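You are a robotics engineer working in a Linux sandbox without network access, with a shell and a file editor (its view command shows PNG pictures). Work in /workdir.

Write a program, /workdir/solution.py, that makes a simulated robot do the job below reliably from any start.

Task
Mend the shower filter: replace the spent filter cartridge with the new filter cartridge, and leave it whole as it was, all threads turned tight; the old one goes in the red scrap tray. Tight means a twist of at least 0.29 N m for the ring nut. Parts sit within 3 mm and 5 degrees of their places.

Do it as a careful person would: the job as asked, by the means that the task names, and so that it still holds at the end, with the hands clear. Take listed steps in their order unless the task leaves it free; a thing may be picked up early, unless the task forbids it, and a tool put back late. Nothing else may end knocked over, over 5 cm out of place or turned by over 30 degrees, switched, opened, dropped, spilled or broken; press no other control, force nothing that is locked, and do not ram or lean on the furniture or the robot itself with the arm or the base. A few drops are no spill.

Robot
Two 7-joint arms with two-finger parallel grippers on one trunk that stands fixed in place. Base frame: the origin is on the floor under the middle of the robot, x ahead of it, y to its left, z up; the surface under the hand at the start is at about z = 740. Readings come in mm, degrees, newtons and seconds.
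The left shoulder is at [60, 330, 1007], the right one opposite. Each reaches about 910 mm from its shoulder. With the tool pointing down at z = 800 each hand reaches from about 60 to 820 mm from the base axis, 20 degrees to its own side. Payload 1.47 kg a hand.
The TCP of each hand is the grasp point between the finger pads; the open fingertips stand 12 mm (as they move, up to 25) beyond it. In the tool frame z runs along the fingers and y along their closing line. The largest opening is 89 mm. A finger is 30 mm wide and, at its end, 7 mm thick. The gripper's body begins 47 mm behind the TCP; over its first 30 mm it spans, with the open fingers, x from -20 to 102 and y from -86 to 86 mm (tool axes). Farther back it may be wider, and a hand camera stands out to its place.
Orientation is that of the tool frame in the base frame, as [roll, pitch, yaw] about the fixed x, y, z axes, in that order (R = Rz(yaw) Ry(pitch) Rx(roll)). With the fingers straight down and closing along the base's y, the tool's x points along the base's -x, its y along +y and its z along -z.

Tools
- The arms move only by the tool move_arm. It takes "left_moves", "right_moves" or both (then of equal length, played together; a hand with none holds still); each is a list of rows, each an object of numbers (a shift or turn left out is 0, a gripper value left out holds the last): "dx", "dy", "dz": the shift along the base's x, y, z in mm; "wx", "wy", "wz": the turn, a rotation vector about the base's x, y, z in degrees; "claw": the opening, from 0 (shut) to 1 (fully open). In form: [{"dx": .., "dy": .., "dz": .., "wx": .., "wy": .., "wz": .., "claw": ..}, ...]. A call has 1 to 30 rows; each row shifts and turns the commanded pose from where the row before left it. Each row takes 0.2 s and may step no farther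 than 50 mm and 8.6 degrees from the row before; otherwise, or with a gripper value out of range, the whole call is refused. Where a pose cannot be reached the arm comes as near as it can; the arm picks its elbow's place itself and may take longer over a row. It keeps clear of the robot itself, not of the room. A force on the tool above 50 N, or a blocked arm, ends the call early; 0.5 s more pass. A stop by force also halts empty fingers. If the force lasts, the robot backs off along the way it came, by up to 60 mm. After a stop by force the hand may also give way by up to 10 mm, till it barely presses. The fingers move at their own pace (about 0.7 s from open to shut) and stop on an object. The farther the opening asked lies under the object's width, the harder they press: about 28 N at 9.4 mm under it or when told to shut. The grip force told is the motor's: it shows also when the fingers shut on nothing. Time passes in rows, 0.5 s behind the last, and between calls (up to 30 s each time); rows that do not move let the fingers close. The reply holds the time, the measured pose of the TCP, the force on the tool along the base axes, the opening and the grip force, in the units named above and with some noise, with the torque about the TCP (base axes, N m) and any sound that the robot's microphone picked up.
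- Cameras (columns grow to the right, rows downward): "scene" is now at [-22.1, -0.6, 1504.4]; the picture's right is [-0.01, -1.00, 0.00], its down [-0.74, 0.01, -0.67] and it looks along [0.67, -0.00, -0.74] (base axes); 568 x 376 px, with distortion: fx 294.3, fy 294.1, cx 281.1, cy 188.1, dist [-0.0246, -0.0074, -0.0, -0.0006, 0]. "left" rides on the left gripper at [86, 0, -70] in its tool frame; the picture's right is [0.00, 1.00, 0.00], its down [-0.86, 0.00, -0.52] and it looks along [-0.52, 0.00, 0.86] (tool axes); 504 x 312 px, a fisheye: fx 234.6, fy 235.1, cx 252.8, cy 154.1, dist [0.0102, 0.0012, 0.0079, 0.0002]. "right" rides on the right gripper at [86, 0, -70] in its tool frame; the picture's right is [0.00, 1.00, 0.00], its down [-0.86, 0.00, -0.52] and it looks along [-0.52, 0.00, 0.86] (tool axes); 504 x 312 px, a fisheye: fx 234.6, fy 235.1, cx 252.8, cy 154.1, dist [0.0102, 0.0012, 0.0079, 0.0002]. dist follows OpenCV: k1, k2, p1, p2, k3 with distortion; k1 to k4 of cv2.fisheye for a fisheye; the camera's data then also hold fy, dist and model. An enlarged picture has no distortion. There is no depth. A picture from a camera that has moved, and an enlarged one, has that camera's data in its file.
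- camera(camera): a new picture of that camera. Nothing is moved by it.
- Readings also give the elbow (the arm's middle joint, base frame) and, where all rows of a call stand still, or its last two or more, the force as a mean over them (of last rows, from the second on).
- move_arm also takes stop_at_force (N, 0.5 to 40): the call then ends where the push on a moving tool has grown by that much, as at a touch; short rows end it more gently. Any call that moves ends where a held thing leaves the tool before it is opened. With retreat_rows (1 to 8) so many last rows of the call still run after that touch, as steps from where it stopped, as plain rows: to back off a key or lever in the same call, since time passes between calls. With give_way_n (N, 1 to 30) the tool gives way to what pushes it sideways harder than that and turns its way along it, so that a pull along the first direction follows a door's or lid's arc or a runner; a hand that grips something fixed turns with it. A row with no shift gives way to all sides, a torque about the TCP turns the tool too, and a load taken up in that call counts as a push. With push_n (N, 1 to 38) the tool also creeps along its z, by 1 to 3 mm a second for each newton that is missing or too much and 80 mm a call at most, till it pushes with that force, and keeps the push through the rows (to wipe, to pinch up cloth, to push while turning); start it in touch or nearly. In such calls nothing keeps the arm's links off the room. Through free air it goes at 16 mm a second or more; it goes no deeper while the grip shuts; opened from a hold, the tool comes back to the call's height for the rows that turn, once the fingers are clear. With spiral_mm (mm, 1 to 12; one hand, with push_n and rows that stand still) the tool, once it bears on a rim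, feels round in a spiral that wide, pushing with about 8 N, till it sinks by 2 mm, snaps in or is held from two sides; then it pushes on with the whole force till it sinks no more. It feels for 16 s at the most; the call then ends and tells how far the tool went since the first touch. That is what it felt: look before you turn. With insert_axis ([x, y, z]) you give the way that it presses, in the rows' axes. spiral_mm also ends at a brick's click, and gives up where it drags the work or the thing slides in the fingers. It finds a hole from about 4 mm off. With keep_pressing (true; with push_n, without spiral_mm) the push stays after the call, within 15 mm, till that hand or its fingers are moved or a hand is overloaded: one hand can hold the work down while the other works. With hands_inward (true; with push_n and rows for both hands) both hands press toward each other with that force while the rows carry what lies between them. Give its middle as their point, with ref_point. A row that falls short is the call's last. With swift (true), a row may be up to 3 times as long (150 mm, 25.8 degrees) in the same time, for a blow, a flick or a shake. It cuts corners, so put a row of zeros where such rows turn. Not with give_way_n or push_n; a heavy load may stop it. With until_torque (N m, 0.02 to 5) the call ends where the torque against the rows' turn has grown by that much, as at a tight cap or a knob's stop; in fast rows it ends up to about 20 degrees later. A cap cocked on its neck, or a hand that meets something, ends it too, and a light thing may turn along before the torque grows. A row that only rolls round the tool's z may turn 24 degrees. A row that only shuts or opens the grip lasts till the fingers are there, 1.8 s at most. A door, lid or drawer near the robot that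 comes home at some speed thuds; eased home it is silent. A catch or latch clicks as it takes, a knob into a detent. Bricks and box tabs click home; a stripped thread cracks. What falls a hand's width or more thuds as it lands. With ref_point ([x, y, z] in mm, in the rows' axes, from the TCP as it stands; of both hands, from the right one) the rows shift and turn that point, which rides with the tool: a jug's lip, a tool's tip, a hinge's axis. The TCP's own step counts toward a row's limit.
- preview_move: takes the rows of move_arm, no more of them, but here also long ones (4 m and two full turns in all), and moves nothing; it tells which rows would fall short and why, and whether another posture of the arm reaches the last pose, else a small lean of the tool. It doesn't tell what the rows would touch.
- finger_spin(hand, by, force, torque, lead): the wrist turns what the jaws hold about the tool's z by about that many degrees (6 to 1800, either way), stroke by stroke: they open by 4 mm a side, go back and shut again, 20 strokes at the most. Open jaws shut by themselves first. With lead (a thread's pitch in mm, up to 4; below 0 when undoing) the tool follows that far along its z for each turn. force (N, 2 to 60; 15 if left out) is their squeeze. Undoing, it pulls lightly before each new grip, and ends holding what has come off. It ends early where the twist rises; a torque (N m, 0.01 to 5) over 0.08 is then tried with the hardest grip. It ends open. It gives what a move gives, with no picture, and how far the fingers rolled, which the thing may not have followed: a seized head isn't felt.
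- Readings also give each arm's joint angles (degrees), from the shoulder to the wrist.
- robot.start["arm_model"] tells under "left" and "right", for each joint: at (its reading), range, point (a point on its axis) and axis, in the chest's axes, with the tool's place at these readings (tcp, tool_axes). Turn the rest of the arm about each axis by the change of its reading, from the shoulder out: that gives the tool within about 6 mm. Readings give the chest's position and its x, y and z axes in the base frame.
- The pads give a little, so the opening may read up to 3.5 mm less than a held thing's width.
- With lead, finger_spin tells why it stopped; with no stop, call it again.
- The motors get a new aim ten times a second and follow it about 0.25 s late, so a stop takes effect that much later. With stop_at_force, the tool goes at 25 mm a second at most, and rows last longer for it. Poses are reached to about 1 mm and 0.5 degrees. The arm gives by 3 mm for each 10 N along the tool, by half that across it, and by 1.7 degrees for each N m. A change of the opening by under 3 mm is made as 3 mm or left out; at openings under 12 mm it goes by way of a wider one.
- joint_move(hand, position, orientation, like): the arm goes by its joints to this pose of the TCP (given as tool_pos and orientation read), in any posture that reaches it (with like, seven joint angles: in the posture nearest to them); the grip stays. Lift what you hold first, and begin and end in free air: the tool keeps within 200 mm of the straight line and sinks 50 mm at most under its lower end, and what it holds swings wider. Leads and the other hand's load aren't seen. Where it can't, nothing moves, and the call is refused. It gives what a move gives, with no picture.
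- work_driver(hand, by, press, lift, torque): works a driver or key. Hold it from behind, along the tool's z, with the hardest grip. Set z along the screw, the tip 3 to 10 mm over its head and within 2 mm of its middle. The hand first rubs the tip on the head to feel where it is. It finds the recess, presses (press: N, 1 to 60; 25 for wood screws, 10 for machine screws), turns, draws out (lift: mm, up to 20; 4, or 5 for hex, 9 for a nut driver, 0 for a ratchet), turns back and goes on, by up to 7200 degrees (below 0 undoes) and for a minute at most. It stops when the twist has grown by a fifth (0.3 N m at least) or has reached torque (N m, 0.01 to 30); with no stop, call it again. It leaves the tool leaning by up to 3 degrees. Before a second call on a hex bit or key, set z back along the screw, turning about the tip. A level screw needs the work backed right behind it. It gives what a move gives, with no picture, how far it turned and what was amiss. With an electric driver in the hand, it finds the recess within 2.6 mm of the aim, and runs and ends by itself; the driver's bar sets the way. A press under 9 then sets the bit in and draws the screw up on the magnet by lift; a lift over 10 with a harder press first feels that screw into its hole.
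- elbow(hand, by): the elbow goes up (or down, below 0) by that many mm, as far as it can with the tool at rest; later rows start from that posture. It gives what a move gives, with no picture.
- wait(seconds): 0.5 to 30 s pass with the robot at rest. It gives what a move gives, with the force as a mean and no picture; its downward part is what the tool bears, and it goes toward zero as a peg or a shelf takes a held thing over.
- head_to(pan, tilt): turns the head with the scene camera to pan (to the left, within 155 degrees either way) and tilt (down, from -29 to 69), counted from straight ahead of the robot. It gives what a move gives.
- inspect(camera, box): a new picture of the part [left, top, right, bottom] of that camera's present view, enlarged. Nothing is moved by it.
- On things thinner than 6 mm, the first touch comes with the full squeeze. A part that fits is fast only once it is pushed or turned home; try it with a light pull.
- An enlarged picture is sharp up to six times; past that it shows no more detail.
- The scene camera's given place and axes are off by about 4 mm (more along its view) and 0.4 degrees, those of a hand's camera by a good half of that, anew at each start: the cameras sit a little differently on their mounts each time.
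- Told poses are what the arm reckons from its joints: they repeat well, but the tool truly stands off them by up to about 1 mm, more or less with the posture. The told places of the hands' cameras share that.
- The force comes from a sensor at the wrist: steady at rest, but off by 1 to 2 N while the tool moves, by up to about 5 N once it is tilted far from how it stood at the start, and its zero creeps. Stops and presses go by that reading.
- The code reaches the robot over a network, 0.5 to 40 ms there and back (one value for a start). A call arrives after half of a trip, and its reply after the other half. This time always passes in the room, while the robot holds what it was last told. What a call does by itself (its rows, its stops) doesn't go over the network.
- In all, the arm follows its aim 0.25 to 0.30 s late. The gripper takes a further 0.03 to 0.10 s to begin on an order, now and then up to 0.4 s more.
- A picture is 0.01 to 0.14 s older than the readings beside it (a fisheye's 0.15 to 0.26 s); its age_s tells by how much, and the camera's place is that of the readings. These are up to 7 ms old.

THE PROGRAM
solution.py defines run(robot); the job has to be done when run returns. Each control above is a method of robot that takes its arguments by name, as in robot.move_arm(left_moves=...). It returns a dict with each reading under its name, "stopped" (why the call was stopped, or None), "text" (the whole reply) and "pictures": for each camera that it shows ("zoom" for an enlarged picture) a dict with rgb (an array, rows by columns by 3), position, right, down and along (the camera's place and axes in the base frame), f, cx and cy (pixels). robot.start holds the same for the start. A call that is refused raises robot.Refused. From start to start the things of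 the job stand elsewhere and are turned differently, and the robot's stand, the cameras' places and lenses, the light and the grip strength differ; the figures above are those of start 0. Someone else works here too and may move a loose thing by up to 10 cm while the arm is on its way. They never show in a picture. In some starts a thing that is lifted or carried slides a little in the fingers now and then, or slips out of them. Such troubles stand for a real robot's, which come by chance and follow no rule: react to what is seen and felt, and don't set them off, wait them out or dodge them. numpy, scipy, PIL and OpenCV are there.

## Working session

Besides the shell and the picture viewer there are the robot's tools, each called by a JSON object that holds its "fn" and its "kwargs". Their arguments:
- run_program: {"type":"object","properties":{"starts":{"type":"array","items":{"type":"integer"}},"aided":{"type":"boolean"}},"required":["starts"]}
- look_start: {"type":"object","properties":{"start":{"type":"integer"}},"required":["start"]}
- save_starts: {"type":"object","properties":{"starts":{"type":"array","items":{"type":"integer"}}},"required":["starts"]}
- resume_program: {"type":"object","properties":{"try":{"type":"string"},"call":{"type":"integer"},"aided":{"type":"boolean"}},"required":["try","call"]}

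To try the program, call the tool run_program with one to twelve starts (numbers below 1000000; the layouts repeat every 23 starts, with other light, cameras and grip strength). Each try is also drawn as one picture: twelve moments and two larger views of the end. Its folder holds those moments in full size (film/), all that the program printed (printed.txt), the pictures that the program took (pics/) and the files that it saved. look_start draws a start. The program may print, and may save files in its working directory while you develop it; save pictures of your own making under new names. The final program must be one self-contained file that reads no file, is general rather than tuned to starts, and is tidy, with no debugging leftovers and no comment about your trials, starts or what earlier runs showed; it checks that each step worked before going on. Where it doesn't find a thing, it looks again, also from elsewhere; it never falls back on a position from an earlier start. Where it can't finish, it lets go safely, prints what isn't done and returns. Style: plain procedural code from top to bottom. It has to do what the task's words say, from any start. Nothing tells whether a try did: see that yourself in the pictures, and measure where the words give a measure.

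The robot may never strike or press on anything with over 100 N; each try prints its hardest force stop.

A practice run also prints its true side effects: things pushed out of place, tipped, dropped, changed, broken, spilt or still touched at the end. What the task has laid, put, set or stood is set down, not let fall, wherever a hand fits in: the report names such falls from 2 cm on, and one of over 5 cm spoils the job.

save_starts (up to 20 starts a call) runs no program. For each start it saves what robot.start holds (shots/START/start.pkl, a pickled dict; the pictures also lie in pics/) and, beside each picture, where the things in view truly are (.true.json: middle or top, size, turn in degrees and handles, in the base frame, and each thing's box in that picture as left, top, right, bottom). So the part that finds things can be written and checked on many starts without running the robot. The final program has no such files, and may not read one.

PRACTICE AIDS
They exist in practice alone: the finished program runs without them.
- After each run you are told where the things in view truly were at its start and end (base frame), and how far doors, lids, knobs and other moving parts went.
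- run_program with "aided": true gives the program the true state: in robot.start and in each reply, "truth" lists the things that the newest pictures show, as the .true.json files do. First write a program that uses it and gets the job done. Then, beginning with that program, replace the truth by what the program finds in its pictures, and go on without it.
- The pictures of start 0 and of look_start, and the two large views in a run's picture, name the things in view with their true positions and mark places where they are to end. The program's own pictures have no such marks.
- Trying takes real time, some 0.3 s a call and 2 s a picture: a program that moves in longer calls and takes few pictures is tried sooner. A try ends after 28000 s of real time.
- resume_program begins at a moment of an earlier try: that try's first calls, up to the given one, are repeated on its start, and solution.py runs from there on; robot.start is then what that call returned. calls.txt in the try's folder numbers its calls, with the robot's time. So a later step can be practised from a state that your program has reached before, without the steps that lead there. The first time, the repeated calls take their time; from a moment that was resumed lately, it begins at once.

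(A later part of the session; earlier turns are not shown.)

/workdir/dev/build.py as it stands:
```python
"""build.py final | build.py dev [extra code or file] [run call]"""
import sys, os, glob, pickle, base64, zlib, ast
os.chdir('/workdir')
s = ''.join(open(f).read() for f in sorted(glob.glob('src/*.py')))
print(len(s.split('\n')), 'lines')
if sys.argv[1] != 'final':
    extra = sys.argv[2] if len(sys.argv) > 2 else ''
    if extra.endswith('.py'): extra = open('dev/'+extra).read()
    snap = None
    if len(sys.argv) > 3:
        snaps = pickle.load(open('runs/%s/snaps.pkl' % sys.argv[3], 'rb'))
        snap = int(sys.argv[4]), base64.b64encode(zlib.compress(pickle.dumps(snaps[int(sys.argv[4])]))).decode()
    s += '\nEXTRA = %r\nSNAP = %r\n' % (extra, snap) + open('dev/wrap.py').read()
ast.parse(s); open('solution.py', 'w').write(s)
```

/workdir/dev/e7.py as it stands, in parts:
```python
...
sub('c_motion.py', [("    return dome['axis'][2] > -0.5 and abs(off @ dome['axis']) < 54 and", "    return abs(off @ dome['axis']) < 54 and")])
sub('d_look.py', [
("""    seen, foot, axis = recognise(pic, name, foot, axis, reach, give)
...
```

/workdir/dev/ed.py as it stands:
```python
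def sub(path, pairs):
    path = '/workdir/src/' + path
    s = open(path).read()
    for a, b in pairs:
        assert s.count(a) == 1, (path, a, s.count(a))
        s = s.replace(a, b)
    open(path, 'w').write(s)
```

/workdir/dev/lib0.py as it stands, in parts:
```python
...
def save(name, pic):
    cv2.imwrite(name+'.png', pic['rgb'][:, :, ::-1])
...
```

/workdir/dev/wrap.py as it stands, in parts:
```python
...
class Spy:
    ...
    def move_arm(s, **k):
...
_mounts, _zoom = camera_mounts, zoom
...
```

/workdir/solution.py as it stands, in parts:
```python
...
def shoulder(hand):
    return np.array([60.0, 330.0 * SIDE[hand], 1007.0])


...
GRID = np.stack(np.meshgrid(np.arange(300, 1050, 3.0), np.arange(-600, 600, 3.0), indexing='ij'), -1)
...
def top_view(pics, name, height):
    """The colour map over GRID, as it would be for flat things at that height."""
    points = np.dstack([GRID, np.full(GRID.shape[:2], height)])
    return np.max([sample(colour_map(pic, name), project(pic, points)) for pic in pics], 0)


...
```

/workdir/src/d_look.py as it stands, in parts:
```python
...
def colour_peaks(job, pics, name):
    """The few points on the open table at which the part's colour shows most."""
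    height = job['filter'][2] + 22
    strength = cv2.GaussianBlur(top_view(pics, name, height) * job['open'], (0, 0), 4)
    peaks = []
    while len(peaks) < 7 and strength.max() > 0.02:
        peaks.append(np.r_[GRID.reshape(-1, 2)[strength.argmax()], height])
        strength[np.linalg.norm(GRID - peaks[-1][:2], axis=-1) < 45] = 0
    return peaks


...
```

```bash
cd /workdir && python3 - <<'EOF'
import glob, re
seen=set()
for f in sorted(glob.glob('runs/*/log.txt')):
    L = open(f).read().split('\n')
    picks = 0; last=None
    for i, l in enumerate(L):
        if l.startswith('pick_up'): picks += 1; last = l
        if 'slipped out' in l and not any('MADE' in x for x in L[max(0,i-4):i]):
            pos = [x for x in L[max(0,i-3):i] if ' F [' in x]
            print(f[5:-8], 'pick', picks, (last or '')[8:62], '|', pos[-1].strip()[:42] if pos else '', '| lowering' if any(x.startswith('lower') for x in L[max(0,i-3):i]) else '')
EOF
```

```text
018_start2 pick 5 t=587 strainer left [ 542.7 -140.7  771.5   -0.8   35. |  
018_start2 pick 5 t=587 strainer left [ 542.7 -140.7  771.5   -0.8   35. |  
018_start5 pick 2 t=440 strainer right [650.2   1.9 886.4 -14.1  35. ] t |  
018_start5 pick 2 t=440 strainer right [650.2   1.9 886.4 -14.1  35. ] t |  
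024_start0 pick 3 t=501 old left [ 649.5 -101.1  847.3    7.3   35. ] tw | t=523 left [683.5, 97.3, 842.1] F [0.0, 0. 
024_start0 pick 5 t=552 old left [678.4  52.8 794.3  49.5  35. ] twist 7 | t=572 left [679.3, 51.2, 839.5] F [-0.2, 0 
026_start0 pick 4 t=874 nut right [402.7 -52.1 777.  295.8  50. ] twist  | t=899 right [454.7, 213.2, 788.3] F [0.0,  
033_start7 pick 10 t=761 old right [ 762.3 -113.2  770.5  -28.4   12. ] t | t=789 right [761.5, -114.4, 818.1] F [-0.6 
037_start7 pick 21 t=1581 strainer right [503.3   1.1 772.8  -6.8  35. ]  | t=1607 right [502.5, 0.5, 791.3] F [-1.4,  
038_start7 pick 1 t=774 old right [740.4 -97.9 765.6  44.4  25. ] twist  | t=805 right [739.3, -97.8, 802.7] F [-0.4, 
039_start24 pick 5 t=592 strainer right [ 463.2 -157.1  772.1  -20.5   35 | t=615 right [544.8, -108.4, 820.1] F [0.5, 
039_start27 pick 2 t=465 strainer left [650.6  96.3 885.7  21.9  35. ] tw | t=489 left [560.0, 129.0, 835.9] F [0.6, - 
039_start5 pick 6 t=632 dome right [523.2 120.3 805.3   0.7  35. ] twist | t=659 right [605.0, 43.9, 979.4] F [-0.2,  
043_start40 pick 1 t=421 dome right [650.6   1.6 851.6 -14.1  35. ] twist | t=446 right [650.0, 1.7, 965.0] F [0.2, -0 
```

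```bash
cd /workdir/dev && cat > /tmp/p3.py <<'EOF'
from ed import sub
sub('d_look.py', [
('''    """The few points on the open table at which the part's colour shows most."""
    height = job['filter'][2] + 22
    strength = cv2.GaussianBlur(top_view(pics, name, height) * job['open'], (0, 0), 4)
''', '''    """The few points in reach on the open table at which the part's colour shows most."""
    height = job['filter'][2] + 22
    in_reach = np.linalg.norm(abs(GRID) - shoulder('left')[:2], axis=-1) < 900
    strength = cv2.GaussianBlur(top_view(pics, name, height) * (job['open'] & in_reach), (0, 0), 4)
'''),
])
EOF
PYTHONPATH=. python3 /tmp/p3.py && cd .. && python3 dev/build.py final && cp solution.py dev/final_v1.py
```

```text
1308 lines
```

{"fn": "run_program", "kwargs": {"starts": [1000,1001,1002,1003,1004,1005,1006,1007,1008,1009,1010,1011]}}

```text
start 1000: the program ran to its end; ended at 1226 s after 711 calls; force stops 0; side effects: none; picture: runs/044_start1000/film.png
truly, at the start (base frame, mm): new filter cartridge middle [560.0, 57.0, 776.0], turned 28.0 degrees; strainer ring middle [658.0, 100.0, 862.0], turned -90.0 degrees; clear filter dome middle [658.0, 100.0, 832.0], turned -90.0 degrees; ring nut middle [658.0, 100.0, 785.0], turned -90.0 degrees; spent filter cartridge middle [658.0, 100.0, 829.0], turned -90.0 degrees; scrap top [698.0, 360.0, 744.0], turned -90.0 degrees
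truly, at the end (base frame, mm): new filter cartridge middle [658.0, 100.0, 829.0], turned 35.0 degrees; strainer ring middle [657.0, 100.0, 862.0], turned -89.0 degrees; clear filter dome middle [658.0, 100.0, 832.0], turned -89.0 degrees; ring nut middle [658.0, 100.0, 785.0], turned -48.0 degrees; spent filter cartridge middle [698.0, 359.0, 780.0], turned -76.0 degrees; scrap top [698.0, 360.0, 744.0], turned -90.0 degrees
Done: the cartridge is replaced and the ring nut is tight.

start 1001: the program ran to its end; ended at 1156 s after 625 calls; force stops 0; side effects: none; picture: runs/044_start1001/film.png
truly, at the start (base frame, mm): new filter cartridge middle [749.0, -31.0, 776.0], turned -149.0 degrees; strainer ring middle [658.0, -100.0, 862.0], turned -90.0 degrees; clear filter dome middle [658.0, -100.0, 832.0], turned -90.0 degrees; ring nut middle [658.0, -100.0, 785.0], turned -90.0 degrees; spent filter cartridge middle [658.0, -100.0, 829.0], turned -90.0 degrees; scrap top [698.0, 160.0, 744.0], turned -90.0 degrees
truly, at the end (base frame, mm): new filter cartridge middle [658.0, -99.0, 829.0], turned -162.0 degrees; strainer ring middle [658.0, -99.0, 862.0], turned -90.0 degrees; clear filter dome middle [659.0, -100.0, 832.0], turned -87.0 degrees; ring nut middle [658.0, -100.0, 785.0], turned -82.0 degrees; spent filter cartridge middle [700.0, 162.0, 780.0], turned -69.0 degrees; scrap top [698.0, 160.0, 744.0], turned -90.0 degrees
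Done: the cartridge is replaced and the ring nut is tight.

start 1002: the program ran to its end; ended at 1263 s after 720 calls; force stops 0; side effects: none; picture: runs/044_start1002/film.png
truly, at the start (base frame, mm): new filter cartridge middle [623.0, -231.0, 776.0], turned 154.0 degrees; strainer ring middle [658.0, 0.0, 862.0], turned -90.0 degrees; clear filter dome middle [658.0, 0.0, 832.0], turned -90.0 degrees; ring nut middle [658.0, 0.0, 785.0], turned -90.0 degrees; spent filter cartridge middle [658.0, 0.0, 829.0], turned -90.0 degrees; scrap top [698.0, 260.0, 744.0], turned -90.0 degrees
truly, at the end (base frame, mm): new filter cartridge middle [658.0, 0.0, 829.0], turned 166.0 degrees; strainer ring middle [658.0, 0.0, 862.0], turned -89.0 degrees; clear filter dome middle [659.0, 0.0, 832.0], turned -93.0 degrees; ring nut middle [658.0, 0.0, 785.0], turned 142.0 degrees; spent filter cartridge middle [698.0, 262.0, 780.0], turned -67.0 degrees; scrap top [698.0, 260.0, 744.0], turned -90.0 degrees
Done: the cartridge is replaced and the ring nut is tight.

start 1003: the program ran to its end; ended at 1247 s after 690 calls; force stops 0; side effects: none; picture: runs/044_start1003/film.png
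truly, at the start (base frame, mm): new filter cartridge middle [571.0, -159.0, 776.0], turned 0.0 degrees; strainer ring middle [708.0, -150.0, 862.0], turned -90.0 degrees; clear filter dome middle [708.0, -150.0, 832.0], turned -90.0 degrees; ring nut middle [708.0, -150.0, 785.0], turned -90.0 degrees; spent filter cartridge middle [708.0, -150.0, 829.0], turned -90.0 degrees; scrap top [748.0, 110.0, 744.0], turned -90.0 degrees; red scrap tray middle [748.0, 110.0, 752.0], turned -90.0 degrees
truly, at the end (base frame, mm): new filter cartridge middle [708.0, -149.0, 829.0], turned -3.0 degrees; strainer ring middle [708.0, -150.0, 862.0], turned -90.0 degrees; clear filter dome middle [708.0, -149.0, 832.0], turned -89.0 degrees; ring nut middle [708.0, -150.0, 785.0], turned -42.0 degrees; spent filter cartridge middle [750.0, 110.0, 780.0], turned -63.0 degrees; scrap top [748.0, 110.0, 744.0], turned -90.0 degrees
Done: the cartridge is replaced and the ring nut is tight.

start 1004: the program ran to its end; ended at 1234 s after 696 calls; force stops 0; side effects: none; picture: runs/044_start1004/film.png
truly, at the start (base frame, mm): new filter cartridge middle [537.0, 53.0, 776.0], turned -108.0 degrees; strainer ring middle [658.0, 0.0, 862.0], turned -90.0 degrees; clear filter dome middle [658.0, 0.0, 832.0], turned -90.0 degrees; ring nut middle [658.0, 0.0, 785.0], turned -90.0 degrees; spent filter cartridge middle [658.0, 0.0, 829.0], turned -90.0 degrees; scrap top [698.0, 260.0, 744.0], turned -90.0 degrees
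truly, at the end (base frame, mm): new filter cartridge middle [658.0, 0.0, 829.0], turned -107.0 degrees; strainer ring middle [658.0, 0.0, 862.0], turned -91.0 degrees; clear filter dome middle [658.0, 0.0, 832.0], turned -89.0 degrees; ring nut middle [658.0, 0.0, 785.0], turned -51.0 degrees; spent filter cartridge middle [698.0, 260.0, 780.0], turned -67.0 degrees; scrap top [698.0, 260.0, 744.0], turned -90.0 degrees
Done: the cartridge is replaced and the ring nut is tight.

start 1005: the program ran to its end; ended at 1433 s after 853 calls; force stops 0; side effects: none; picture: runs/044_start1005/film.png
truly, at the start (base frame, mm): new filter cartridge middle [625.0, -160.0, 776.0], turned 124.0 degrees; strainer ring middle [658.0, 0.0, 862.0], turned -90.0 degrees; clear filter dome middle [658.0, 0.0, 832.0], turned -90.0 degrees; ring nut middle [658.0, 0.0, 785.0], turned -90.0 degrees; spent filter cartridge middle [658.0, 0.0, 829.0], turned -90.0 degrees; scrap top [698.0, 260.0, 744.0], turned -90.0 degrees
truly, at the end (base frame, mm): new filter cartridge middle [658.0, 0.0, 829.0], turned 137.0 degrees; strainer ring middle [659.0, 0.0, 862.0], turned -113.0 degrees; clear filter dome middle [658.0, 0.0, 832.0], turned -100.0 degrees; ring nut middle [658.0, 0.0, 785.0], turned -122.0 degrees; spent filter cartridge middle [698.0, 258.0, 780.0], turned -77.0 degrees; scrap top [698.0, 260.0, 744.0], turned -90.0 degrees
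Setback: the spent cartridge did not go down.
Setback: the spent cartridge did not go down.
Setback: the strainer ring is not between the fingers.
Done: the cartridge is replaced and the ring nut is tight.

start 1006: the program ran to its end; ended at 1323 s after 756 calls; force stops 0; side effects: none; picture: runs/044_start1006/film.png
truly, at the start (base frame, mm): new filter cartridge middle [731.0, -230.0, 776.0], turned -162.0 degrees; strainer ring middle [658.0, 0.0, 862.0], turned -90.0 degrees; clear filter dome middle [658.0, 0.0, 832.0], turned -90.0 degrees; ring nut middle [658.0, 0.0, 785.0], turned -90.0 degrees; spent filter cartridge middle [658.0, 0.0, 829.0], turned -90.0 degrees; scrap top [698.0, 260.0, 744.0], turned -90.0 degrees
truly, at the end (base frame, mm): new filter cartridge middle [658.0, 0.0, 829.0], turned -127.0 degrees; strainer ring middle [657.0, 0.0, 862.0], turned -81.0 degrees; clear filter dome middle [658.0, 1.0, 832.0], turned -68.0 degrees; ring nut middle [658.0, 0.0, 785.0], turned -34.0 degrees; spent filter cartridge middle [699.0, 261.0, 780.0], turned -67.0 degrees; scrap top [698.0, 260.0, 744.0], turned -90.0 degrees
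Setback: the new cartridge slipped out of the fingers.
Done: the cartridge is replaced and the ring nut is tight.

start 1007: the program ran to its end; ended at 1156 s after 645 calls; force stops 0; side effects: none; picture: runs/044_start1007/film.png
truly, at the start (base frame, mm): new filter cartridge middle [718.0, -63.0, 776.0], turned -156.0 degrees; strainer ring middle [658.0, 100.0, 862.0], turned -90.0 degrees; clear filter dome middle [658.0, 100.0, 832.0], turned -90.0 degrees; ring nut middle [658.0, 100.0, 785.0], turned -90.0 degrees; spent filter cartridge middle [658.0, 100.0, 829.0], turned -90.0 degrees; scrap top [698.0, 360.0, 744.0], turned -90.0 degrees
truly, at the end (base frame, mm): new filter cartridge middle [658.0, 100.0, 829.0], turned -135.0 degrees; strainer ring middle [658.0, 99.0, 862.0], turned -88.0 degrees; clear filter dome middle [658.0, 100.0, 832.0], turned -85.0 degrees; ring nut middle [658.0, 100.0, 785.0], turned -34.0 degrees; spent filter cartridge middle [700.0, 362.0, 780.0], turned -61.0 degrees; scrap top [698.0, 360.0, 744.0], turned -90.0 degrees
Done: the cartridge is replaced and the ring nut is tight.

start 1008: the program ran to its end; ended at 1209 s after 677 calls; force stops 0; side effects: none; picture: runs/044_start1008/film.png
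truly, at the start (base frame, mm): new filter cartridge middle [736.0, -369.0, 776.0], turned 14.0 degrees; strainer ring middle [658.0, -100.0, 862.0], turned -90.0 degrees; clear filter dome middle [658.0, -100.0, 832.0], turned -90.0 degrees; ring nut middle [658.0, -100.0, 785.0], turned -90.0 degrees; spent filter cartridge middle [658.0, -100.0, 829.0], turned -90.0 degrees; scrap top [698.0, 160.0, 744.0], turned -90.0 degrees
truly, at the end (base frame, mm): new filter cartridge middle [657.0, -99.0, 829.0], turned 38.0 degrees; strainer ring middle [658.0, -99.0, 862.0], turned -91.0 degrees; clear filter dome middle [659.0, -100.0, 832.0], turned -94.0 degrees; ring nut middle [658.0, -100.0, 785.0], turned -73.0 degrees; spent filter cartridge middle [701.0, 162.0, 780.0], turned -68.0 degrees; scrap top [698.0, 160.0, 744.0], turned -90.0 degrees
Done: the cartridge is replaced and the ring nut is tight.

start 1009: the program ran to its end; ended at 1208 s after 651 calls; force stops 1, the hardest at 50 N; side effects: none; picture: runs/044_start1009/film.png
truly, at the start (base frame, mm): new filter cartridge middle [602.0, -205.0, 776.0], turned -46.0 degrees; strainer ring middle [658.0, -100.0, 862.0], turned -90.0 degrees; clear filter dome middle [658.0, -100.0, 832.0], turned -90.0 degrees; ring nut middle [658.0, -100.0, 785.0], turned -90.0 degrees; spent filter cartridge middle [658.0, -100.0, 829.0], turned -90.0 degrees; scrap top [698.0, 160.0, 744.0], turned -90.0 degrees
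truly, at the end (base frame, mm): new filter cartridge middle [658.0, -100.0, 829.0], turned -28.0 degrees; strainer ring middle [658.0, -100.0, 862.0], turned -71.0 degrees; clear filter dome middle [659.0, -99.0, 832.0], turned -59.0 degrees; ring nut middle [658.0, -100.0, 785.0], turned 26.0 degrees; spent filter cartridge middle [699.0, 161.0, 780.0], turned -62.0 degrees; scrap top [698.0, 160.0, 744.0], turned -90.0 degrees
Setback: the right hand did not get there (stopped in row 3 (right hand): the force on the tool passed its limit at 50 N (the readings are from after the stop); the commanded pose is now the measured one).
Done: the cartridge is replaced and the ring nut is tight.

start 1010: the program ran to its end; ended at 1186 s after 639 calls; force stops 0; side effects: none; picture: runs/044_start1010/film.png
truly, at the start (base frame, mm): new filter cartridge middle [622.0, -81.0, 776.0], turned 140.0 degrees; strainer ring middle [658.0, 50.0, 862.0], turned -90.0 degrees; clear filter dome middle [658.0, 50.0, 832.0], turned -90.0 degrees; ring nut middle [658.0, 50.0, 785.0], turned -90.0 degrees; spent filter cartridge middle [658.0, 50.0, 829.0], turned -90.0 degrees; scrap top [698.0, 310.0, 744.0], turned -90.0 degrees
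truly, at the end (base frame, mm): new filter cartridge middle [658.0, 51.0, 829.0], turned 151.0 degrees; strainer ring middle [658.0, 50.0, 862.0], turned -90.0 degrees; clear filter dome middle [659.0, 50.0, 832.0], turned -89.0 degrees; ring nut middle [658.0, 50.0, 785.0], turned -79.0 degrees; spent filter cartridge middle [697.0, 309.0, 780.0], turned -68.0 degrees; scrap top [698.0, 310.0, 744.0], turned -90.0 degrees
Done: the cartridge is replaced and the ring nut is tight.

start 1011: the program ran to its end; ended at 1133 s after 625 calls; force stops 0; side effects: none; picture: runs/044_start1011/film.png
truly, at the start (base frame, mm): new filter cartridge middle [662.0, -220.0, 776.0], turned 126.0 degrees; strainer ring middle [658.0, -100.0, 862.0], turned -90.0 degrees; clear filter dome middle [658.0, -100.0, 832.0], turned -90.0 degrees; ring nut middle [658.0, -100.0, 785.0], turned -90.0 degrees; spent filter cartridge middle [658.0, -100.0, 829.0], turned -90.0 degrees; scrap top [698.0, 160.0, 744.0], turned -90.0 degrees
truly, at the end (base frame, mm): new filter cartridge middle [658.0, -99.0, 829.0], turned 137.0 degrees; strainer ring middle [658.0, -99.0, 862.0], turned -91.0 degrees; clear filter dome middle [658.0, -100.0, 832.0], turned -90.0 degrees; ring nut middle [658.0, -100.0, 785.0], turned -16.0 degrees; spent filter cartridge middle [696.0, 161.0, 780.0], turned -70.0 degrees; scrap top [698.0, 160.0, 744.0], turned -90.0 degrees
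Done: the cartridge is replaced and the ring nut is tight.
```

```bash
cd /workdir; ls runs/044_start1009 runs/044_start1009/film; ls runs/044_start1009/pics | wc -l; grep -n -i -B6 -A6 "stop\|force" runs/044_start1009/calls.txt | head -40; awk '{print $4}' runs/044_start1009/calls.txt | uniq -c | awk '{printf "%s%s ", $1, substr($2,1,1)}'; echo; echo; awk '{print $4}' runs/044_start1010/calls.txt | uniq -c | awk '{printf "%s%s ", $1, substr($2,1,1)}'; python3 dev/build.py dev
```

```text
runs/044_start1009:
calls.txt
film
film.png
pics
printed.txt
solution.py

runs/044_start1009/film:
00_0s.png
01_43s.png
02_90s.png
03_130s.png
04_189s.png
05_293s.png
06_409s.png
07_637s.png
08_749s.png
09_878s.png
10_1088s.png
11_1208s.png
208
2j 3i 1j 1m 1i 1m 1i 1m 2j 1m 1i 1m 1i 1m 1i 1m 1i 1m 1j 5i 1j 190m 1j 3i 1j 10m 1i 1m 1j 3i 1j 2m 1i 1m 1i 4m 1i 1m 1i 5m 1i 1m 1j 5i 1j 1m 1i 1m 1j 2i 1j 2m 1i 1m 1i 4m 1i 1m 1i 5m 1i 1m 1j 6i 1j 2m 1i 1m 1i 4m 1i 1m 1i 5m 1i 1m 1j 7i 1j 2m 1i 1m 1i 4m 1i 1m 1i 5m 1i 2m 1j 6i 1j 2m 1i 1m 1i 4m 1i 1m 1i 5m 1i 1m 1j 5i 1j 2m 1i 1m 1i 4m 1i 1m 1i 6m 1i 1m 1j 5i 1j 1m 1i 1m 1j 7i 1j 1m 1i 219m 1j 1m 1i 1m 1j 3i 

2j 3i 1j 1m 1i 1m 1i 1m 1i 1m 2j 1m 1i 1m 1i 1m 1i 1m 1i 1m 1j 5i 1j 190m 1j 1m 1i 1m 1j 3i 1j 2m 1i 1m 1i 4m 1i 1m 1i 5m 1i 1m 1j 5i 1j 1m 1i 1m 1j 2i 1j 2m 1i 1m 1i 4m 1i 1m 1i 5m 1i 1m 1j 6i 1j 2m 1i 1m 1i 4m 1i 1m 1i 5m 1i 1m 1j 7i 1j 2m 1i 1m 1i 4m 1i 1m 1i 5m 1i 2m 1j 6i 1j 2m 1i 1m 1i 4m 1i 1m 1i 5m 1i 1m 1j 5i 1j 2m 1i 1m 1i 4m 1i 1m 1i 6m 1i 1m 1j 5i 1j 1m 1i 1m 1j 6i 1j 1m 1i 219m 1j 1m 1i 1m 1j 3i 1308 lines
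```

{"fn": "run_program", "kwargs": {"starts": [1005,1009], "aided": true}}

```text
start 1005: the program ran to its end; ended at 1184 s after 654 calls; force stops 0; side effects: none; picture: runs/045_start1005/film.png
truly, at the start (base frame, mm): new filter cartridge middle [625.0, -160.0, 776.0], turned 124.0 degrees; strainer ring middle [658.0, 0.0, 862.0], turned -90.0 degrees; clear filter dome middle [658.0, 0.0, 832.0], turned -90.0 degrees; ring nut middle [658.0, 0.0, 785.0], turned -90.0 degrees; spent filter cartridge middle [658.0, 0.0, 829.0], turned -90.0 degrees; scrap top [698.0, 260.0, 744.0], turned -90.0 degrees
truly, at the end (base frame, mm): new filter cartridge middle [658.0, 0.0, 829.0], turned 136.0 degrees; strainer ring middle [659.0, 0.0, 862.0], turned -90.0 degrees; clear filter dome middle [659.0, 0.0, 832.0], turned -91.0 degrees; ring nut middle [658.0, 0.0, 785.0], turned -95.0 degrees; spent filter cartridge middle [699.0, 257.0, 780.0], turned -67.0 degrees; scrap top [698.0, 260.0, 744.0], turned -90.0 degrees
Done: the cartridge is replaced and the ring nut is tight.
END t=1184 cpu=34 made slips=0

start 1009: the program ran to its end; ended at 1251 s after 696 calls; force stops 0; side effects: none; picture: runs/045_start1009/film.png
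truly, at the start (base frame, mm): new filter cartridge middle [602.0, -205.0, 776.0], turned -46.0 degrees; strainer ring middle [658.0, -100.0, 862.0], turned -90.0 degrees; clear filter dome middle [658.0, -100.0, 832.0], turned -90.0 degrees; ring nut middle [658.0, -100.0, 785.0], turned -90.0 degrees; spent filter cartridge middle [658.0, -100.0, 829.0], turned -90.0 degrees; scrap top [698.0, 160.0, 744.0], turned -90.0 degrees
truly, at the end (base frame, mm): new filter cartridge middle [658.0, -100.0, 829.0], turned -38.0 degrees; strainer ring middle [659.0, -101.0, 862.0], turned -90.0 degrees; clear filter dome middle [659.0, -100.0, 832.0], turned -91.0 degrees; ring nut middle [658.0, -100.0, 785.0], turned -9.0 degrees; spent filter cartridge middle [698.0, 160.0, 780.0], turned -69.0 degrees; scrap top [698.0, 160.0, 744.0], turned -90.0 degrees
Done: the cartridge is replaced and the ring nut is tight.
END t=1251 cpu=34 made slips=0
```

```bash
cd /workdir && sed -n 195,224p runs/044_start1009/calls.txt | awk '{printf "%s:%s(%.1f)%s ", $1, $2, $2-p, substr($4,1,1); p=$2}'; echo; awk '{print $4}' runs/044_start1005/calls.txt | uniq -c | awk '{n+=$1; printf "%s%s ", $1, substr($2,1,1); if (substr($2,1,1)=="j") printf "[%d] ", n}'; echo; ls runs/044_start1005/pics | head -4
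```

```text
195:354.2(354.2)m 196:355.6(1.4)m 197:358.4(2.8)m 198:359.6(1.2)m 199:361.6(2.0)m 200:364.4(2.8)m 201:365.4(1.0)m 202:366.5(1.1)m 203:369.3(2.8)m 204:370.5(1.2)m 205:372.1(1.6)m 206:374.9(2.8)m 207:375.9(1.0)m 208:377.1(1.2)m 209:379.8(2.7)m 210:381.0(1.2)m 211:383.0(2.0)m 212:385.8(2.8)m 213:386.8(1.0)m 214:388.2(1.4)m 215:391.0(2.8)m 216:392.4(1.4)m 217:393.5(1.1)m 218:395.3(1.8)m 219:398.1(2.8)m 220:400.6(2.5)j 221:400.6(0.0)i 222:400.7(0.1)i 223:400.8(0.1)i 224:403.3(2.5)j 
2j [2] 3i 1j [6] 1m 1i 1m 1i 1m 1i 1m 1i 1m 2j [17] 1m 1i 1m 1i 1m 1i 1m 1i 1m 1j [27] 5i 1j [33] 208m 1i 1m 1j [244] 3i 1j [248] 2m 1i 1m 1i 4m 1i 1m 1i 5m 1i 1m 1j [268] 5i 1j [274] 1m 1i 1m 1j [278] 2i 1j [281] 2m 1i 1m 1i 4m 1i 1m 1i 5m 1i 1m 1j [301] 6i 1j [308] 2m 1i 1m 1i 4m 1i 1m 1i 10m 1i 8m 1i 8m 1i 8m 1i 8m 1i 9m 1i 2m 1i 8m 1i 8m 1i 8m 1i 8m 1i 8m 1i 13m 1i 1m 1j [441] 7i 1j [449] 2m 1i 1m 1i 4m 1i 1m 1i 5m 1i 1m 1j [469] 7i 1j [477] 2m 1i 1m 1i 4m 1i 1m 1i 5m 1i 2m 1j [498] 6i 1j [505] 2m 1i 1m 1i 5m 1j [516] 7i 1j [524] 2m 1i 1m 1i 4m 1i 2m 1i 5m 1i 1m 1j [545] 5i 1j [551] 2m 1i 1m 1i 4m 1i 1m 1i 6m 1i 1m 1j [572] 5i 1j [578] 1m 1i 1m 1j [582] 7i 1j [590] 1m 1i 255m 1i 1m 1j [850] 3i 
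000_left.json
000_left.png
000_right.json
000_right.png
```

```bash
cd /workdir && cat > solution.py <<'EOF'
def show(tag, r):
    t = r.get('truth') or []
    t = t['things'] if isinstance(t, dict) else t
    print(tag, r['time_s'], r['right_tool_pos'], r['right_wrist_force'], r['right_ft_torque'], r['right_gripper_width'], r['stopped'])
def truth(robot):
    t = robot.camera(camera='right')['truth']
    t = t['things'] if isinstance(t, dict) else t
    print([(x['name'][:8], x['centre'], x['yaw'], x['tilt']) for x in t if x['name'] in ('ring nut', 'clear filter dome')])
def run(robot):
    show('start', robot.start); truth(robot)
    show('pull', robot.move_arm(right_moves=[{'dz': 1.8}, {'dz': 1.8}, {'dz': 0}])); truth(robot)
    for i in range(3): show('rest', robot.move_arm(right_moves=[{'dz': 0}]))
EOF
```

```text
(no output)
```

{"fn": "resume_program", "kwargs": {"try": "044_start1009", "call": 215, "aided": true}}

```text
start 1009: the program ran to its end; ended at 395 s after 6 calls; force stops 0; side effects: sf ring is still touched; picture: runs/046_start1009/film.png
truly, at the start (base frame, mm): new filter cartridge middle [602.0, -205.0, 776.0], turned -46.0 degrees; strainer ring middle [658.0, -100.0, 862.0], turned -90.0 degrees; clear filter dome middle [658.0, -100.0, 832.0], turned -90.0 degrees; ring nut middle [658.0, -100.0, 785.0], turned -90.0 degrees; spent filter cartridge middle [658.0, -100.0, 829.0], turned -90.0 degrees; scrap top [698.0, 160.0, 744.0], turned -90.0 degrees
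truly, at the end (base frame, mm): new filter cartridge middle [602.0, -205.0, 776.0], turned -46.0 degrees; strainer ring middle [658.0, -100.0, 862.0], turned -90.0 degrees; clear filter dome middle [658.0, -100.0, 832.0], turned -90.0 degrees; ring nut middle [658.0, -100.0, 796.0], turned -74.0 degrees; spent filter cartridge middle [658.0, -100.0, 829.0], turned -90.0 degrees; scrap top [698.0, 160.0, 744.0], turned -90.0 degrees; shower filter leaflet middle [896.0, -125.0, 873.0], turned -84.0 degrees; red scrap tray middle [698.0, 160.0, 752.0], turned -90.0 degrees
start 391.0 [650.8, -98.1, 814.5] [-0.2, -0.1, 1.5] [-0.02, -0.09, 0.04] 57.5 None
[('clear fi', [658.0, -100.0, 832.0], -90.0, 0), ('ring nut', [658.0, -100.0, 793.0], -74.0, 0)]
pull 392.2 [650.5, -98.0, 817.7] [-0.5, -0.3, -0.3] [0.03, -0.08, 0.04] 57.5 None
[('clear fi', [658.0, -100.0, 832.0], -90.0, 0), ('ring nut', [658.0, -100.0, 796.0], -74.0, 0)]
rest 393.0 [650.6, -98.0, 817.8] [-0.5, -0.3, -0.2] [0.03, -0.07, 0.04] 57.5 None
rest 393.8 [650.6, -98.0, 817.7] [-0.5, -0.3, 0.0] [0.03, -0.05, 0.04] 57.5 None
rest 394.6 [650.6, -98.0, 817.7] [-0.5, -0.2, -0.2] [0.01, -0.08, 0.02] 57.5 None
```

{"fn": "resume_program", "kwargs": {"try": "044_start1009", "call": 209, "aided": true}}

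```text
start 1009: the program ran to its end; ended at 383 s after 6 calls; force stops 0; side effects: sf ring is still touched; picture: runs/047_start1009/film.png
truly, at the start (base frame, mm): new filter cartridge middle [602.0, -205.0, 776.0], turned -46.0 degrees; strainer ring middle [658.0, -100.0, 862.0], turned -90.0 degrees; clear filter dome middle [658.0, -100.0, 832.0], turned -90.0 degrees; ring nut middle [658.0, -100.0, 785.0], turned -90.0 degrees; spent filter cartridge middle [658.0, -100.0, 829.0], turned -90.0 degrees; scrap top [698.0, 160.0, 744.0], turned -90.0 degrees
truly, at the end (base frame, mm): new filter cartridge middle [602.0, -205.0, 776.0], turned -46.0 degrees; clear filter dome middle [658.0, -100.0, 832.0], turned -90.0 degrees; ring nut middle [658.0, -100.0, 793.0], turned -144.0 degrees; spent filter cartridge middle [658.0, -100.0, 829.0], turned -90.0 degrees; scrap top [698.0, 160.0, 744.0], turned -90.0 degrees; shower filter leaflet middle [896.0, -125.0, 873.0], turned -84.0 degrees; red scrap tray middle [698.0, 160.0, 752.0], turned -90.0 degrees
start 379.8 [650.4, -97.8, 814.2] [2.8, 1.3, 0.1] [0.26, -0.14, 0.03] 57.5 None
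[('clear fi', [658.0, -100.0, 832.0], -90.0, 0), ('ring nut', [658.0, -100.0, 793.0], -144.0, 0)]
pull 381.1 [650.5, -97.8, 814.3] [4.3, 0.4, -6.8] [0.31, -0.21, 0.07] 57.5 None
[('clear fi', [658.0, -100.0, 832.0], -90.0, 0), ('ring nut', [658.0, -100.0, 793.0], -144.0, 0)]
rest 381.9 [650.5, -97.8, 814.3] [4.0, 0.5, -6.4] [0.4, -0.17, 0.04] 57.5 None
rest 382.6 [650.5, -97.8, 814.3] [5.4, 0.8, -6.4] [0.42, -0.15, 0.04] 57.5 None
rest 383.4 [650.5, -97.8, 814.3] [3.8, 0.9, -5.8] [0.38, -0.17, 0.02] 57.5 None
```

```bash
cd /workdir && grep -l "passed its limit" runs/*/log.txt runs/*/printed.txt 2>/dev/null | tr '\n' ' '; grep -h -B3 "passed its limit" runs/0[2-4]*/log.txt | grep -v Setback | cut -c1-170 | head -30; python3 - <<'EOF'
s=open('/workdir/solution.py').read()
s=s[:s.index("    show('pull'")]+"    print(robot.start['text'][-700:])\n"
open('/workdir/solution.py','w').write(s)
EOF
```

```text
runs/015_start3/log.txt runs/028_start1/log.txt runs/007_start12/printed.txt runs/015_start3/printed.txt runs/044_start1009/printed.txt    #89 r dome seen 0.65 [489.9  -0.  771.6] tilt 0.4 moved [ 0.5 -0.   0.5] | true [489.0, 0.0, 818.0] tilt 0 err [ 1.2 -0.2  0.1]
   #90 r dome seen 0.71 [657.  -50.5 899.2] tilt 0.3 moved [-0.2 -0.2  0.2] | true [656.0, -50.0, 945.0] tilt 0 err [ 0.9 -0.2  0.7]
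lower t=654 [651.1 -47.1 850.5 -17.9  35.4] twist 43 now [651.7 -46.4 964.  -17.8  35. ] held [30.8 -0.3 56.6] True
      t=666 right [651.0, -47.3, 860.3] F [-1.4, 0.5, -0.7] ['stopped in row 24 (right hand): the force on the tool passed its limit at 50 N (the readings are from after 
```

{"fn": "resume_program", "kwargs": {"try": "044_start1009", "call": 216, "aided": true}}

```text
start 1009: the program ran to its end; ended at 392 s after 1 calls; force stops 1, the hardest at 50 N; side effects: sf ring is still touched; picture: runs/048_start1009/film.png
truly, at the start (base frame, mm): new filter cartridge middle [602.0, -205.0, 776.0], turned -46.0 degrees; strainer ring middle [658.0, -100.0, 862.0], turned -90.0 degrees; clear filter dome middle [658.0, -100.0, 832.0], turned -90.0 degrees; ring nut middle [658.0, -100.0, 785.0], turned -90.0 degrees; spent filter cartridge middle [658.0, -100.0, 829.0], turned -90.0 degrees; scrap top [698.0, 160.0, 744.0], turned -90.0 degrees
truly, at the end (base frame, mm): new filter cartridge middle [602.0, -205.0, 776.0], turned -46.0 degrees; strainer ring middle [658.0, -100.0, 862.0], turned -91.0 degrees; clear filter dome middle [658.0, -99.0, 832.0], turned -80.0 degrees; ring nut middle [658.0, -100.0, 793.0], turned -58.0 degrees; spent filter cartridge middle [658.0, -100.0, 829.0], turned -90.0 degrees; scrap top [698.0, 160.0, 744.0], turned -90.0 degrees; shower filter leaflet middle [896.0, -125.0, 873.0], turned -84.0 degrees; red scrap tray middle [698.0, 160.0, 752.0], turned -90.0 degrees
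start 392.4 [650.3, -98.1, 818.1] [0.0, -0.9, 2.6] [-0.04, -0.14, 0.06] 56.8 stopped in row 3 (right hand): the force on the tool passed its limit at 50 N (the readings are from after the stop); the commanded pose is now the measured one
[('clear fi', [658.0, -99.0, 832.0], -80.0, 0), ('ring nut', [658.0, -100.0, 793.0], -58.0, 1)]
right_tool_pos: [650.3, -98.1, 818.1]
right_orientation: [-179.9, 45.3, 178.3]
right_wrist_force: [0.0, -0.9, 2.6]
right_ft_torque: [-0.04, -0.14, 0.06]
right_gripper_width: 56.8
right_gripper_force: 24.5
right_joint angles: [60.4, 41.8, -48.4, 107.4, -93.8, -6.7, -50.2]
right_elbow: [203.0, -157.0, 1202.0]
right joints allow a turn about the tool's z of: [230.0, -210.0]
chest position: [0.0, -0.0, 1006.9]
chest axes: [[1.0, 0.0, 0.0], [0.0, 1.0, 0.0], [0.0, 0.0, 1.0]]
head pan, tilt: [-2.8, 45.8]
stops so far: 1, the hardest at 50 N
stopped in row 3 (right hand): the force on the tool passed its limit at 50 N (the readings are from after the stop); the commanded pose is now the measured one
```

```bash
cd /workdir && cat > solution.py <<'EOF'
def run(robot):
    z0 = robot.start['right_tool_pos'][2]
    out = []
    for dz in [0.6]*9 + [-0.6]*9 + [0.6]*9:
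        r = robot.move_arm(right_moves=[{'dz': dz}, {'dz': 0}])
        out.append('%.1f:%.0f%s' % (r['right_tool_pos'][2]-z0, r['right_wrist_force'][2], ' STOP' if r['stopped'] else ''))
    print(' '.join(out))
    for size in (2.0, 2.6, 3.0, 3.3, 3.6, 4.0, 5):
        out = []
        for k in range(6):
            r = robot.move_arm(right_moves=[{'dz': (z0-r['right_tool_pos'][2])/2}]*2 + [{'dz': 0}])
            a = r['stopped']
            r = robot.move_arm(right_moves=[{'dz': size/2}]*2 + [{'dz': 0}])
            out.append('%.1f:%.0f%s%s' % (r['right_tool_pos'][2]-z0, r['right_wrist_force'][2], ' DOWNSTOP' if a else '', ' STOP' if r['stopped'] else ''))
        print(size, ' '.join(out), r['right_gripper_width'])
EOF
```

```text
(no output)
```

{"fn": "resume_program", "kwargs": {"try": "044_start1009", "call": 215, "aided": true}}

```text
start 1009: the program ran to its end; ended at 517 s after 111 calls; force stops 0; side effects: sf ring is still touched; picture: runs/049_start1009/film.png
truly, at the start (base frame, mm): new filter cartridge middle [602.0, -205.0, 776.0], turned -46.0 degrees; strainer ring middle [658.0, -100.0, 862.0], turned -90.0 degrees; clear filter dome middle [658.0, -100.0, 832.0], turned -90.0 degrees; ring nut middle [658.0, -100.0, 785.0], turned -90.0 degrees; spent filter cartridge middle [658.0, -100.0, 829.0], turned -90.0 degrees; scrap top [698.0, 160.0, 744.0], turned -90.0 degrees
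truly, at the end (base frame, mm): new filter cartridge middle [602.0, -205.0, 776.0], turned -46.0 degrees; strainer ring middle [658.0, -100.0, 862.0], turned -90.0 degrees; clear filter dome middle [658.0, -100.0, 832.0], turned -91.0 degrees; ring nut middle [658.0, -100.0, 795.0], turned -76.0 degrees; spent filter cartridge middle [658.0, -100.0, 829.0], turned -90.0 degrees; scrap top [698.0, 160.0, 744.0], turned -90.0 degrees; shower filter leaflet middle [896.0, -125.0, 873.0], turned -84.0 degrees; red scrap tray middle [698.0, 160.0, 752.0], turned -90.0 degrees
0.0:1 1.1:0 1.1:0 2.1:-0 2.1:0 3.0:0 3.7:-0 3.7:-0 4.8:-0 4.7:0 3.9:0 4.0:0 2.5:0 1.4:0 1.5:0 0.5:0 0.5:0 0.0:1 0.0:2 0.6:-0 1.5:0 1.5:0 2.4:0 3.5:-0 3.5:-0 4.6:-0 4.6:-0
2.0 1.7:-0 2.9:-0 1.6:-0 2.3:-0 2.2:0 1.6:-0 57.5
2.6 2.7:0 2.1:-0 3.0:-0 2.0:-0 3.0:0 2.8:-0 57.5
3.0 2.8:0 3.2:-0 3.1:-0 2.4:0 3.3:0 2.9:-0 57.5
3.3 4.0:-0 2.9:-0 3.0:-0 3.5:-0 2.6:0 3.5:0 57.5
3.6 3.1:0 3.5:0 4.2:0 3.7:-0 3.0:-0 3.5:-0 57.5
4.0 4.7:-0 3.0:-0 4.2:0 4.1:-0 4.1:-0 3.6:-0 57.5
5 5.0:-0 5.8:1 4.6:-0 4.5:-0 5.9:-0 4.3:-0 57.5
```

```bash
cd /workdir && ls runs/044_start1005/pics | grep png | sed -n 40,70p | tr '\n' ' '; sed -n 308,336p runs/044_start1005/calls.txt | awk '{printf "%s:(%.1f)%s ", $1, $2-p, substr($4,1,1); p=$2}'; echo; head -312 runs/044_start1005/calls.txt | grep -c inspect; cat runs/044_start1005/pics/044_zoom.json
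```

```text
336_zoom.png 343_zoom.png 346_zoom.png 347_zoom.png 348_zoom.png 349_zoom.png 350_zoom.png 351_zoom.png 355_zoom.png 358_zoom.png 363_zoom.png 365_zoom.png 376_zoom.png 386_zoom.png 395_zoom.png 405_zoom.png 414_zoom.png 424_zoom.png 427_zoom.png 437_zoom.png 446_zoom.png 455_zoom.png 465_zoom.png 474_zoom.png 489_zoom.png 492_zoom.png 493_zoom.png 494_zoom.png 495_zoom.png 496_zoom.png 497_zoom.png 308:(525.6)j 309:(5.8)m 310:(1.0)m 311:(0.0)i 312:(3.0)m 313:(0.0)i 314:(1.3)m 315:(1.4)m 316:(3.4)m 317:(1.3)m 318:(0.0)i 319:(4.7)m 320:(0.0)i 321:(1.1)m 322:(2.2)m 323:(1.0)m 324:(0.9)m 325:(1.8)m 326:(1.4)m 327:(1.6)m 328:(2.1)m 329:(1.0)m 330:(1.2)m 331:(0.0)i 332:(1.0)m 333:(1.0)m 334:(1.7)m 335:(1.4)m 336:(1.6)m 
45cat: runs/044_start1005/pics/044_zoom.json: No such file or directory
```

```bash
cd /workdir && python3 - <<'EOF'
from PIL import Image
ims=[Image.open(f'runs/044_start1005/pics/{n}_zoom.png').convert('RGB').resize((320,320)) for n in (358,363,365,376,424,427,474,489)]
o=Image.new('RGB',(1280,640))
for i,m in enumerate(ims): o.paste(m,(i%4*320,i//4*320))
o.save('/tmp/m.png')
EOF
```

```text
(no output)
```

View /tmp/m.png

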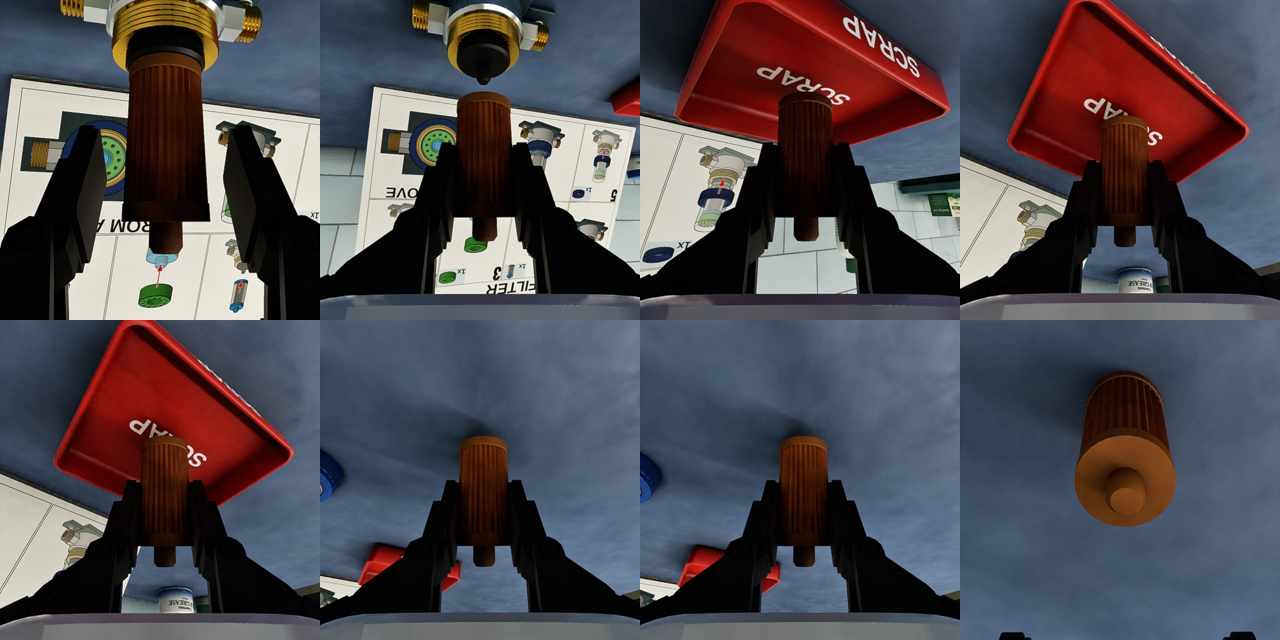

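```bash
cd /workdir/dev && cat data.py sol.py | head -70; cat ../runs/044_start1005/pics/363_zoom.json; ls ../runs/043_start34/pics | wc -l
```

```text
import sys, json, glob, pickle, time, os, numpy as np, cv2
np.set_printoptions(precision=2, suppress=True, linewidth=200)
src = ''.join(open('/workdir/src/'+f).read() for f in sorted(os.listdir('/workdir/src')) if f.endswith('.py'))
exec(compile(src, 'sol', 'exec'))
NAMES = dict(old='spent filter cartridge', new='new filter cartridge', strainer='strainer ring', dome='clear filter dome', nut='ring nut')
GAIN = {}
def records(pattern):
    out = []
    for d in sorted(glob.glob('/workdir/runs/'+pattern)):
        if not os.path.exists(d+'/recs.pkl'): continue
        rs = pickle.load(open(d+'/recs.pkl','rb')); zs = sorted(glob.glob(d+'/pics/*zoom.json'), key=lambda f: int(os.path.basename(f).split('_')[0]))
        zs = zs[len(zs)-len(rs):] if len(zs) >= len(rs) else zs
        for r, z in zip(rs, zs):
            r['path'] = z[:-5]; r['run'] = os.path.basename(d); out.append(r)
    return out
def load(r, error=None):
    p = json.load(open(r['path']+'.json')); im = cv2.imread(r['path']+'.png')[:, :, ::-1]
    e = r['error'] if error is None else error
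    eye = np.array(p['position']) + (e if r['frame'] is None else r['frame'][1]@e)
    key = r['run'], r['camera']
    if key not in GAIN:
        f0 = os.path.dirname(r['path'])+'/000_%s.png' % r['camera']
        GAIN[key] = r.get('gain') if r.get('gain') is not None else white_balance(cv2.imread(f0)[:, :, ::-1])
    d = np.linalg.norm((r['point'] if 'point' in r else middle_of(r['name'], r['foot'], r['axis']) if 'name' in r else np.array([640,0,740]))-eye)
    return dict(raw=im, scale=p['f']/d, rgb=cv2.GaussianBlur(im.astype(np.float32), (0,0), 0.8)*GAIN[key], f=p['f'], centre=np.array([p['cx'], p['cy']]), eye=eye,
                axes=np.column_stack([p['right'], p['down'], p['along']]), flip=r['camera'] != 'scene')
def draw(p, name=None, foot=None, axis=None, size=378, text='', img=None):
    im = p['raw'][:, :, ::-1] if img is None else np.dstack([np.clip(img*255,0,255)]*3)
    k = size/im.shape[1]
    im = cv2.resize((255*(im/255)**.7).astype(np.uint8), (size, int(round(im.shape[0]*k))), interpolation=cv2.INTER_AREA if k < 1 else cv2.INTER_LINEAR)
    if name and foot is not None:
        for a in project(p, outline(name, foot, axis, p['eye'])[0]):
            if abs(a).max() < 5000: cv2.circle(im, (int((a[0]+.5)*k), int((a[1]+.5)*k)), 0 if size < 500 else 1, (0,255,255), -1)
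    im = np.ascontiguousarray(im[::-1, ::-1] if p['flip'] else im)
    im = cv2.copyMakeBorder(im, 0, max(0, size-im.shape[0]), 0, 0, cv2.BORDER_CONSTANT)[:size]
    cv2.putText(im, text, (3,14), 0, .45, (0,0,0), 3); cv2.putText(im, text, (3,14), 0, .45, (255,255,255), 1)
    return im
def sheet(ims, cols=4, name='m0.png'):
    ims = list(ims)+[ims[0]*0]*(-len(ims) % cols)
    cv2.imwrite('/workdir/'+name, np.vstack([np.hstack(ims[i:i+cols]) for i in range(0, len(ims), cols)]))
def true_pose(r, name):
    t = r['truth'].get(NAMES[name])
    if not t: return None
    if t['tilt'] <= 1: a = UP
    else: return None
    return np.array(t['centre'])-a*PARTS[name]['height']/2, a
"""Replaces the cartridge of the shower filter, using the scene camera, the hand cameras and touch.

Lengths are in mm, angles in degrees. A pose of a hand is [x, y, z, heading, lean]: the fingers close
level and across the heading, and point down and, by the lean, along the heading.
A part is told by the middle of its foot and by its axis, which points from the foot to the top.
"""
import cv2
import numpy as np
from scipy.spatial.transform import Rotation

UP = np.array([0.0, 0.0, 1.0])
SIDE = {'left': 1, 'right': -1}
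TABLE_GUESS = 740.0

# seat: the foot's height over the table in the whole filter; holds: where the pads may grip, over the foot.
PARTS = {
    'old': dict(label='spent cartridge', radius=16.0, height=72, seat=53, holds=(42, 25, 54)),
    'new': dict(label='new cartridge', radius=16.0, height=72, seat=53, holds=(42, 25, 54)),
    'strainer': dict(label='strainer ring', radius=16.5, height=14, seat=115, holds=(18, 7)),
    'dome': dict(label='clear dome', radius=21.5, height=93, seat=46, holds=(54, 36, 68)),
    'nut': dict(label='ring nut', radius=29.0, height=18, seat=36, holds=(20.5, 9)),
}
BUILD_ORDER = ['new', 'strainer', 'dome', 'nut']
PITCH = 1.4
{"position": [542.3, -28.5, 886.2], "right": [-0.2432, 0.97, 0.0028], "down": [0.3866, 0.0943, 0.9175], "along": [0.8896, 0.2242, -0.398], "f": 342.8, "cx": 255.1, "cy": 189.1, "age_s": 0.186}204
```

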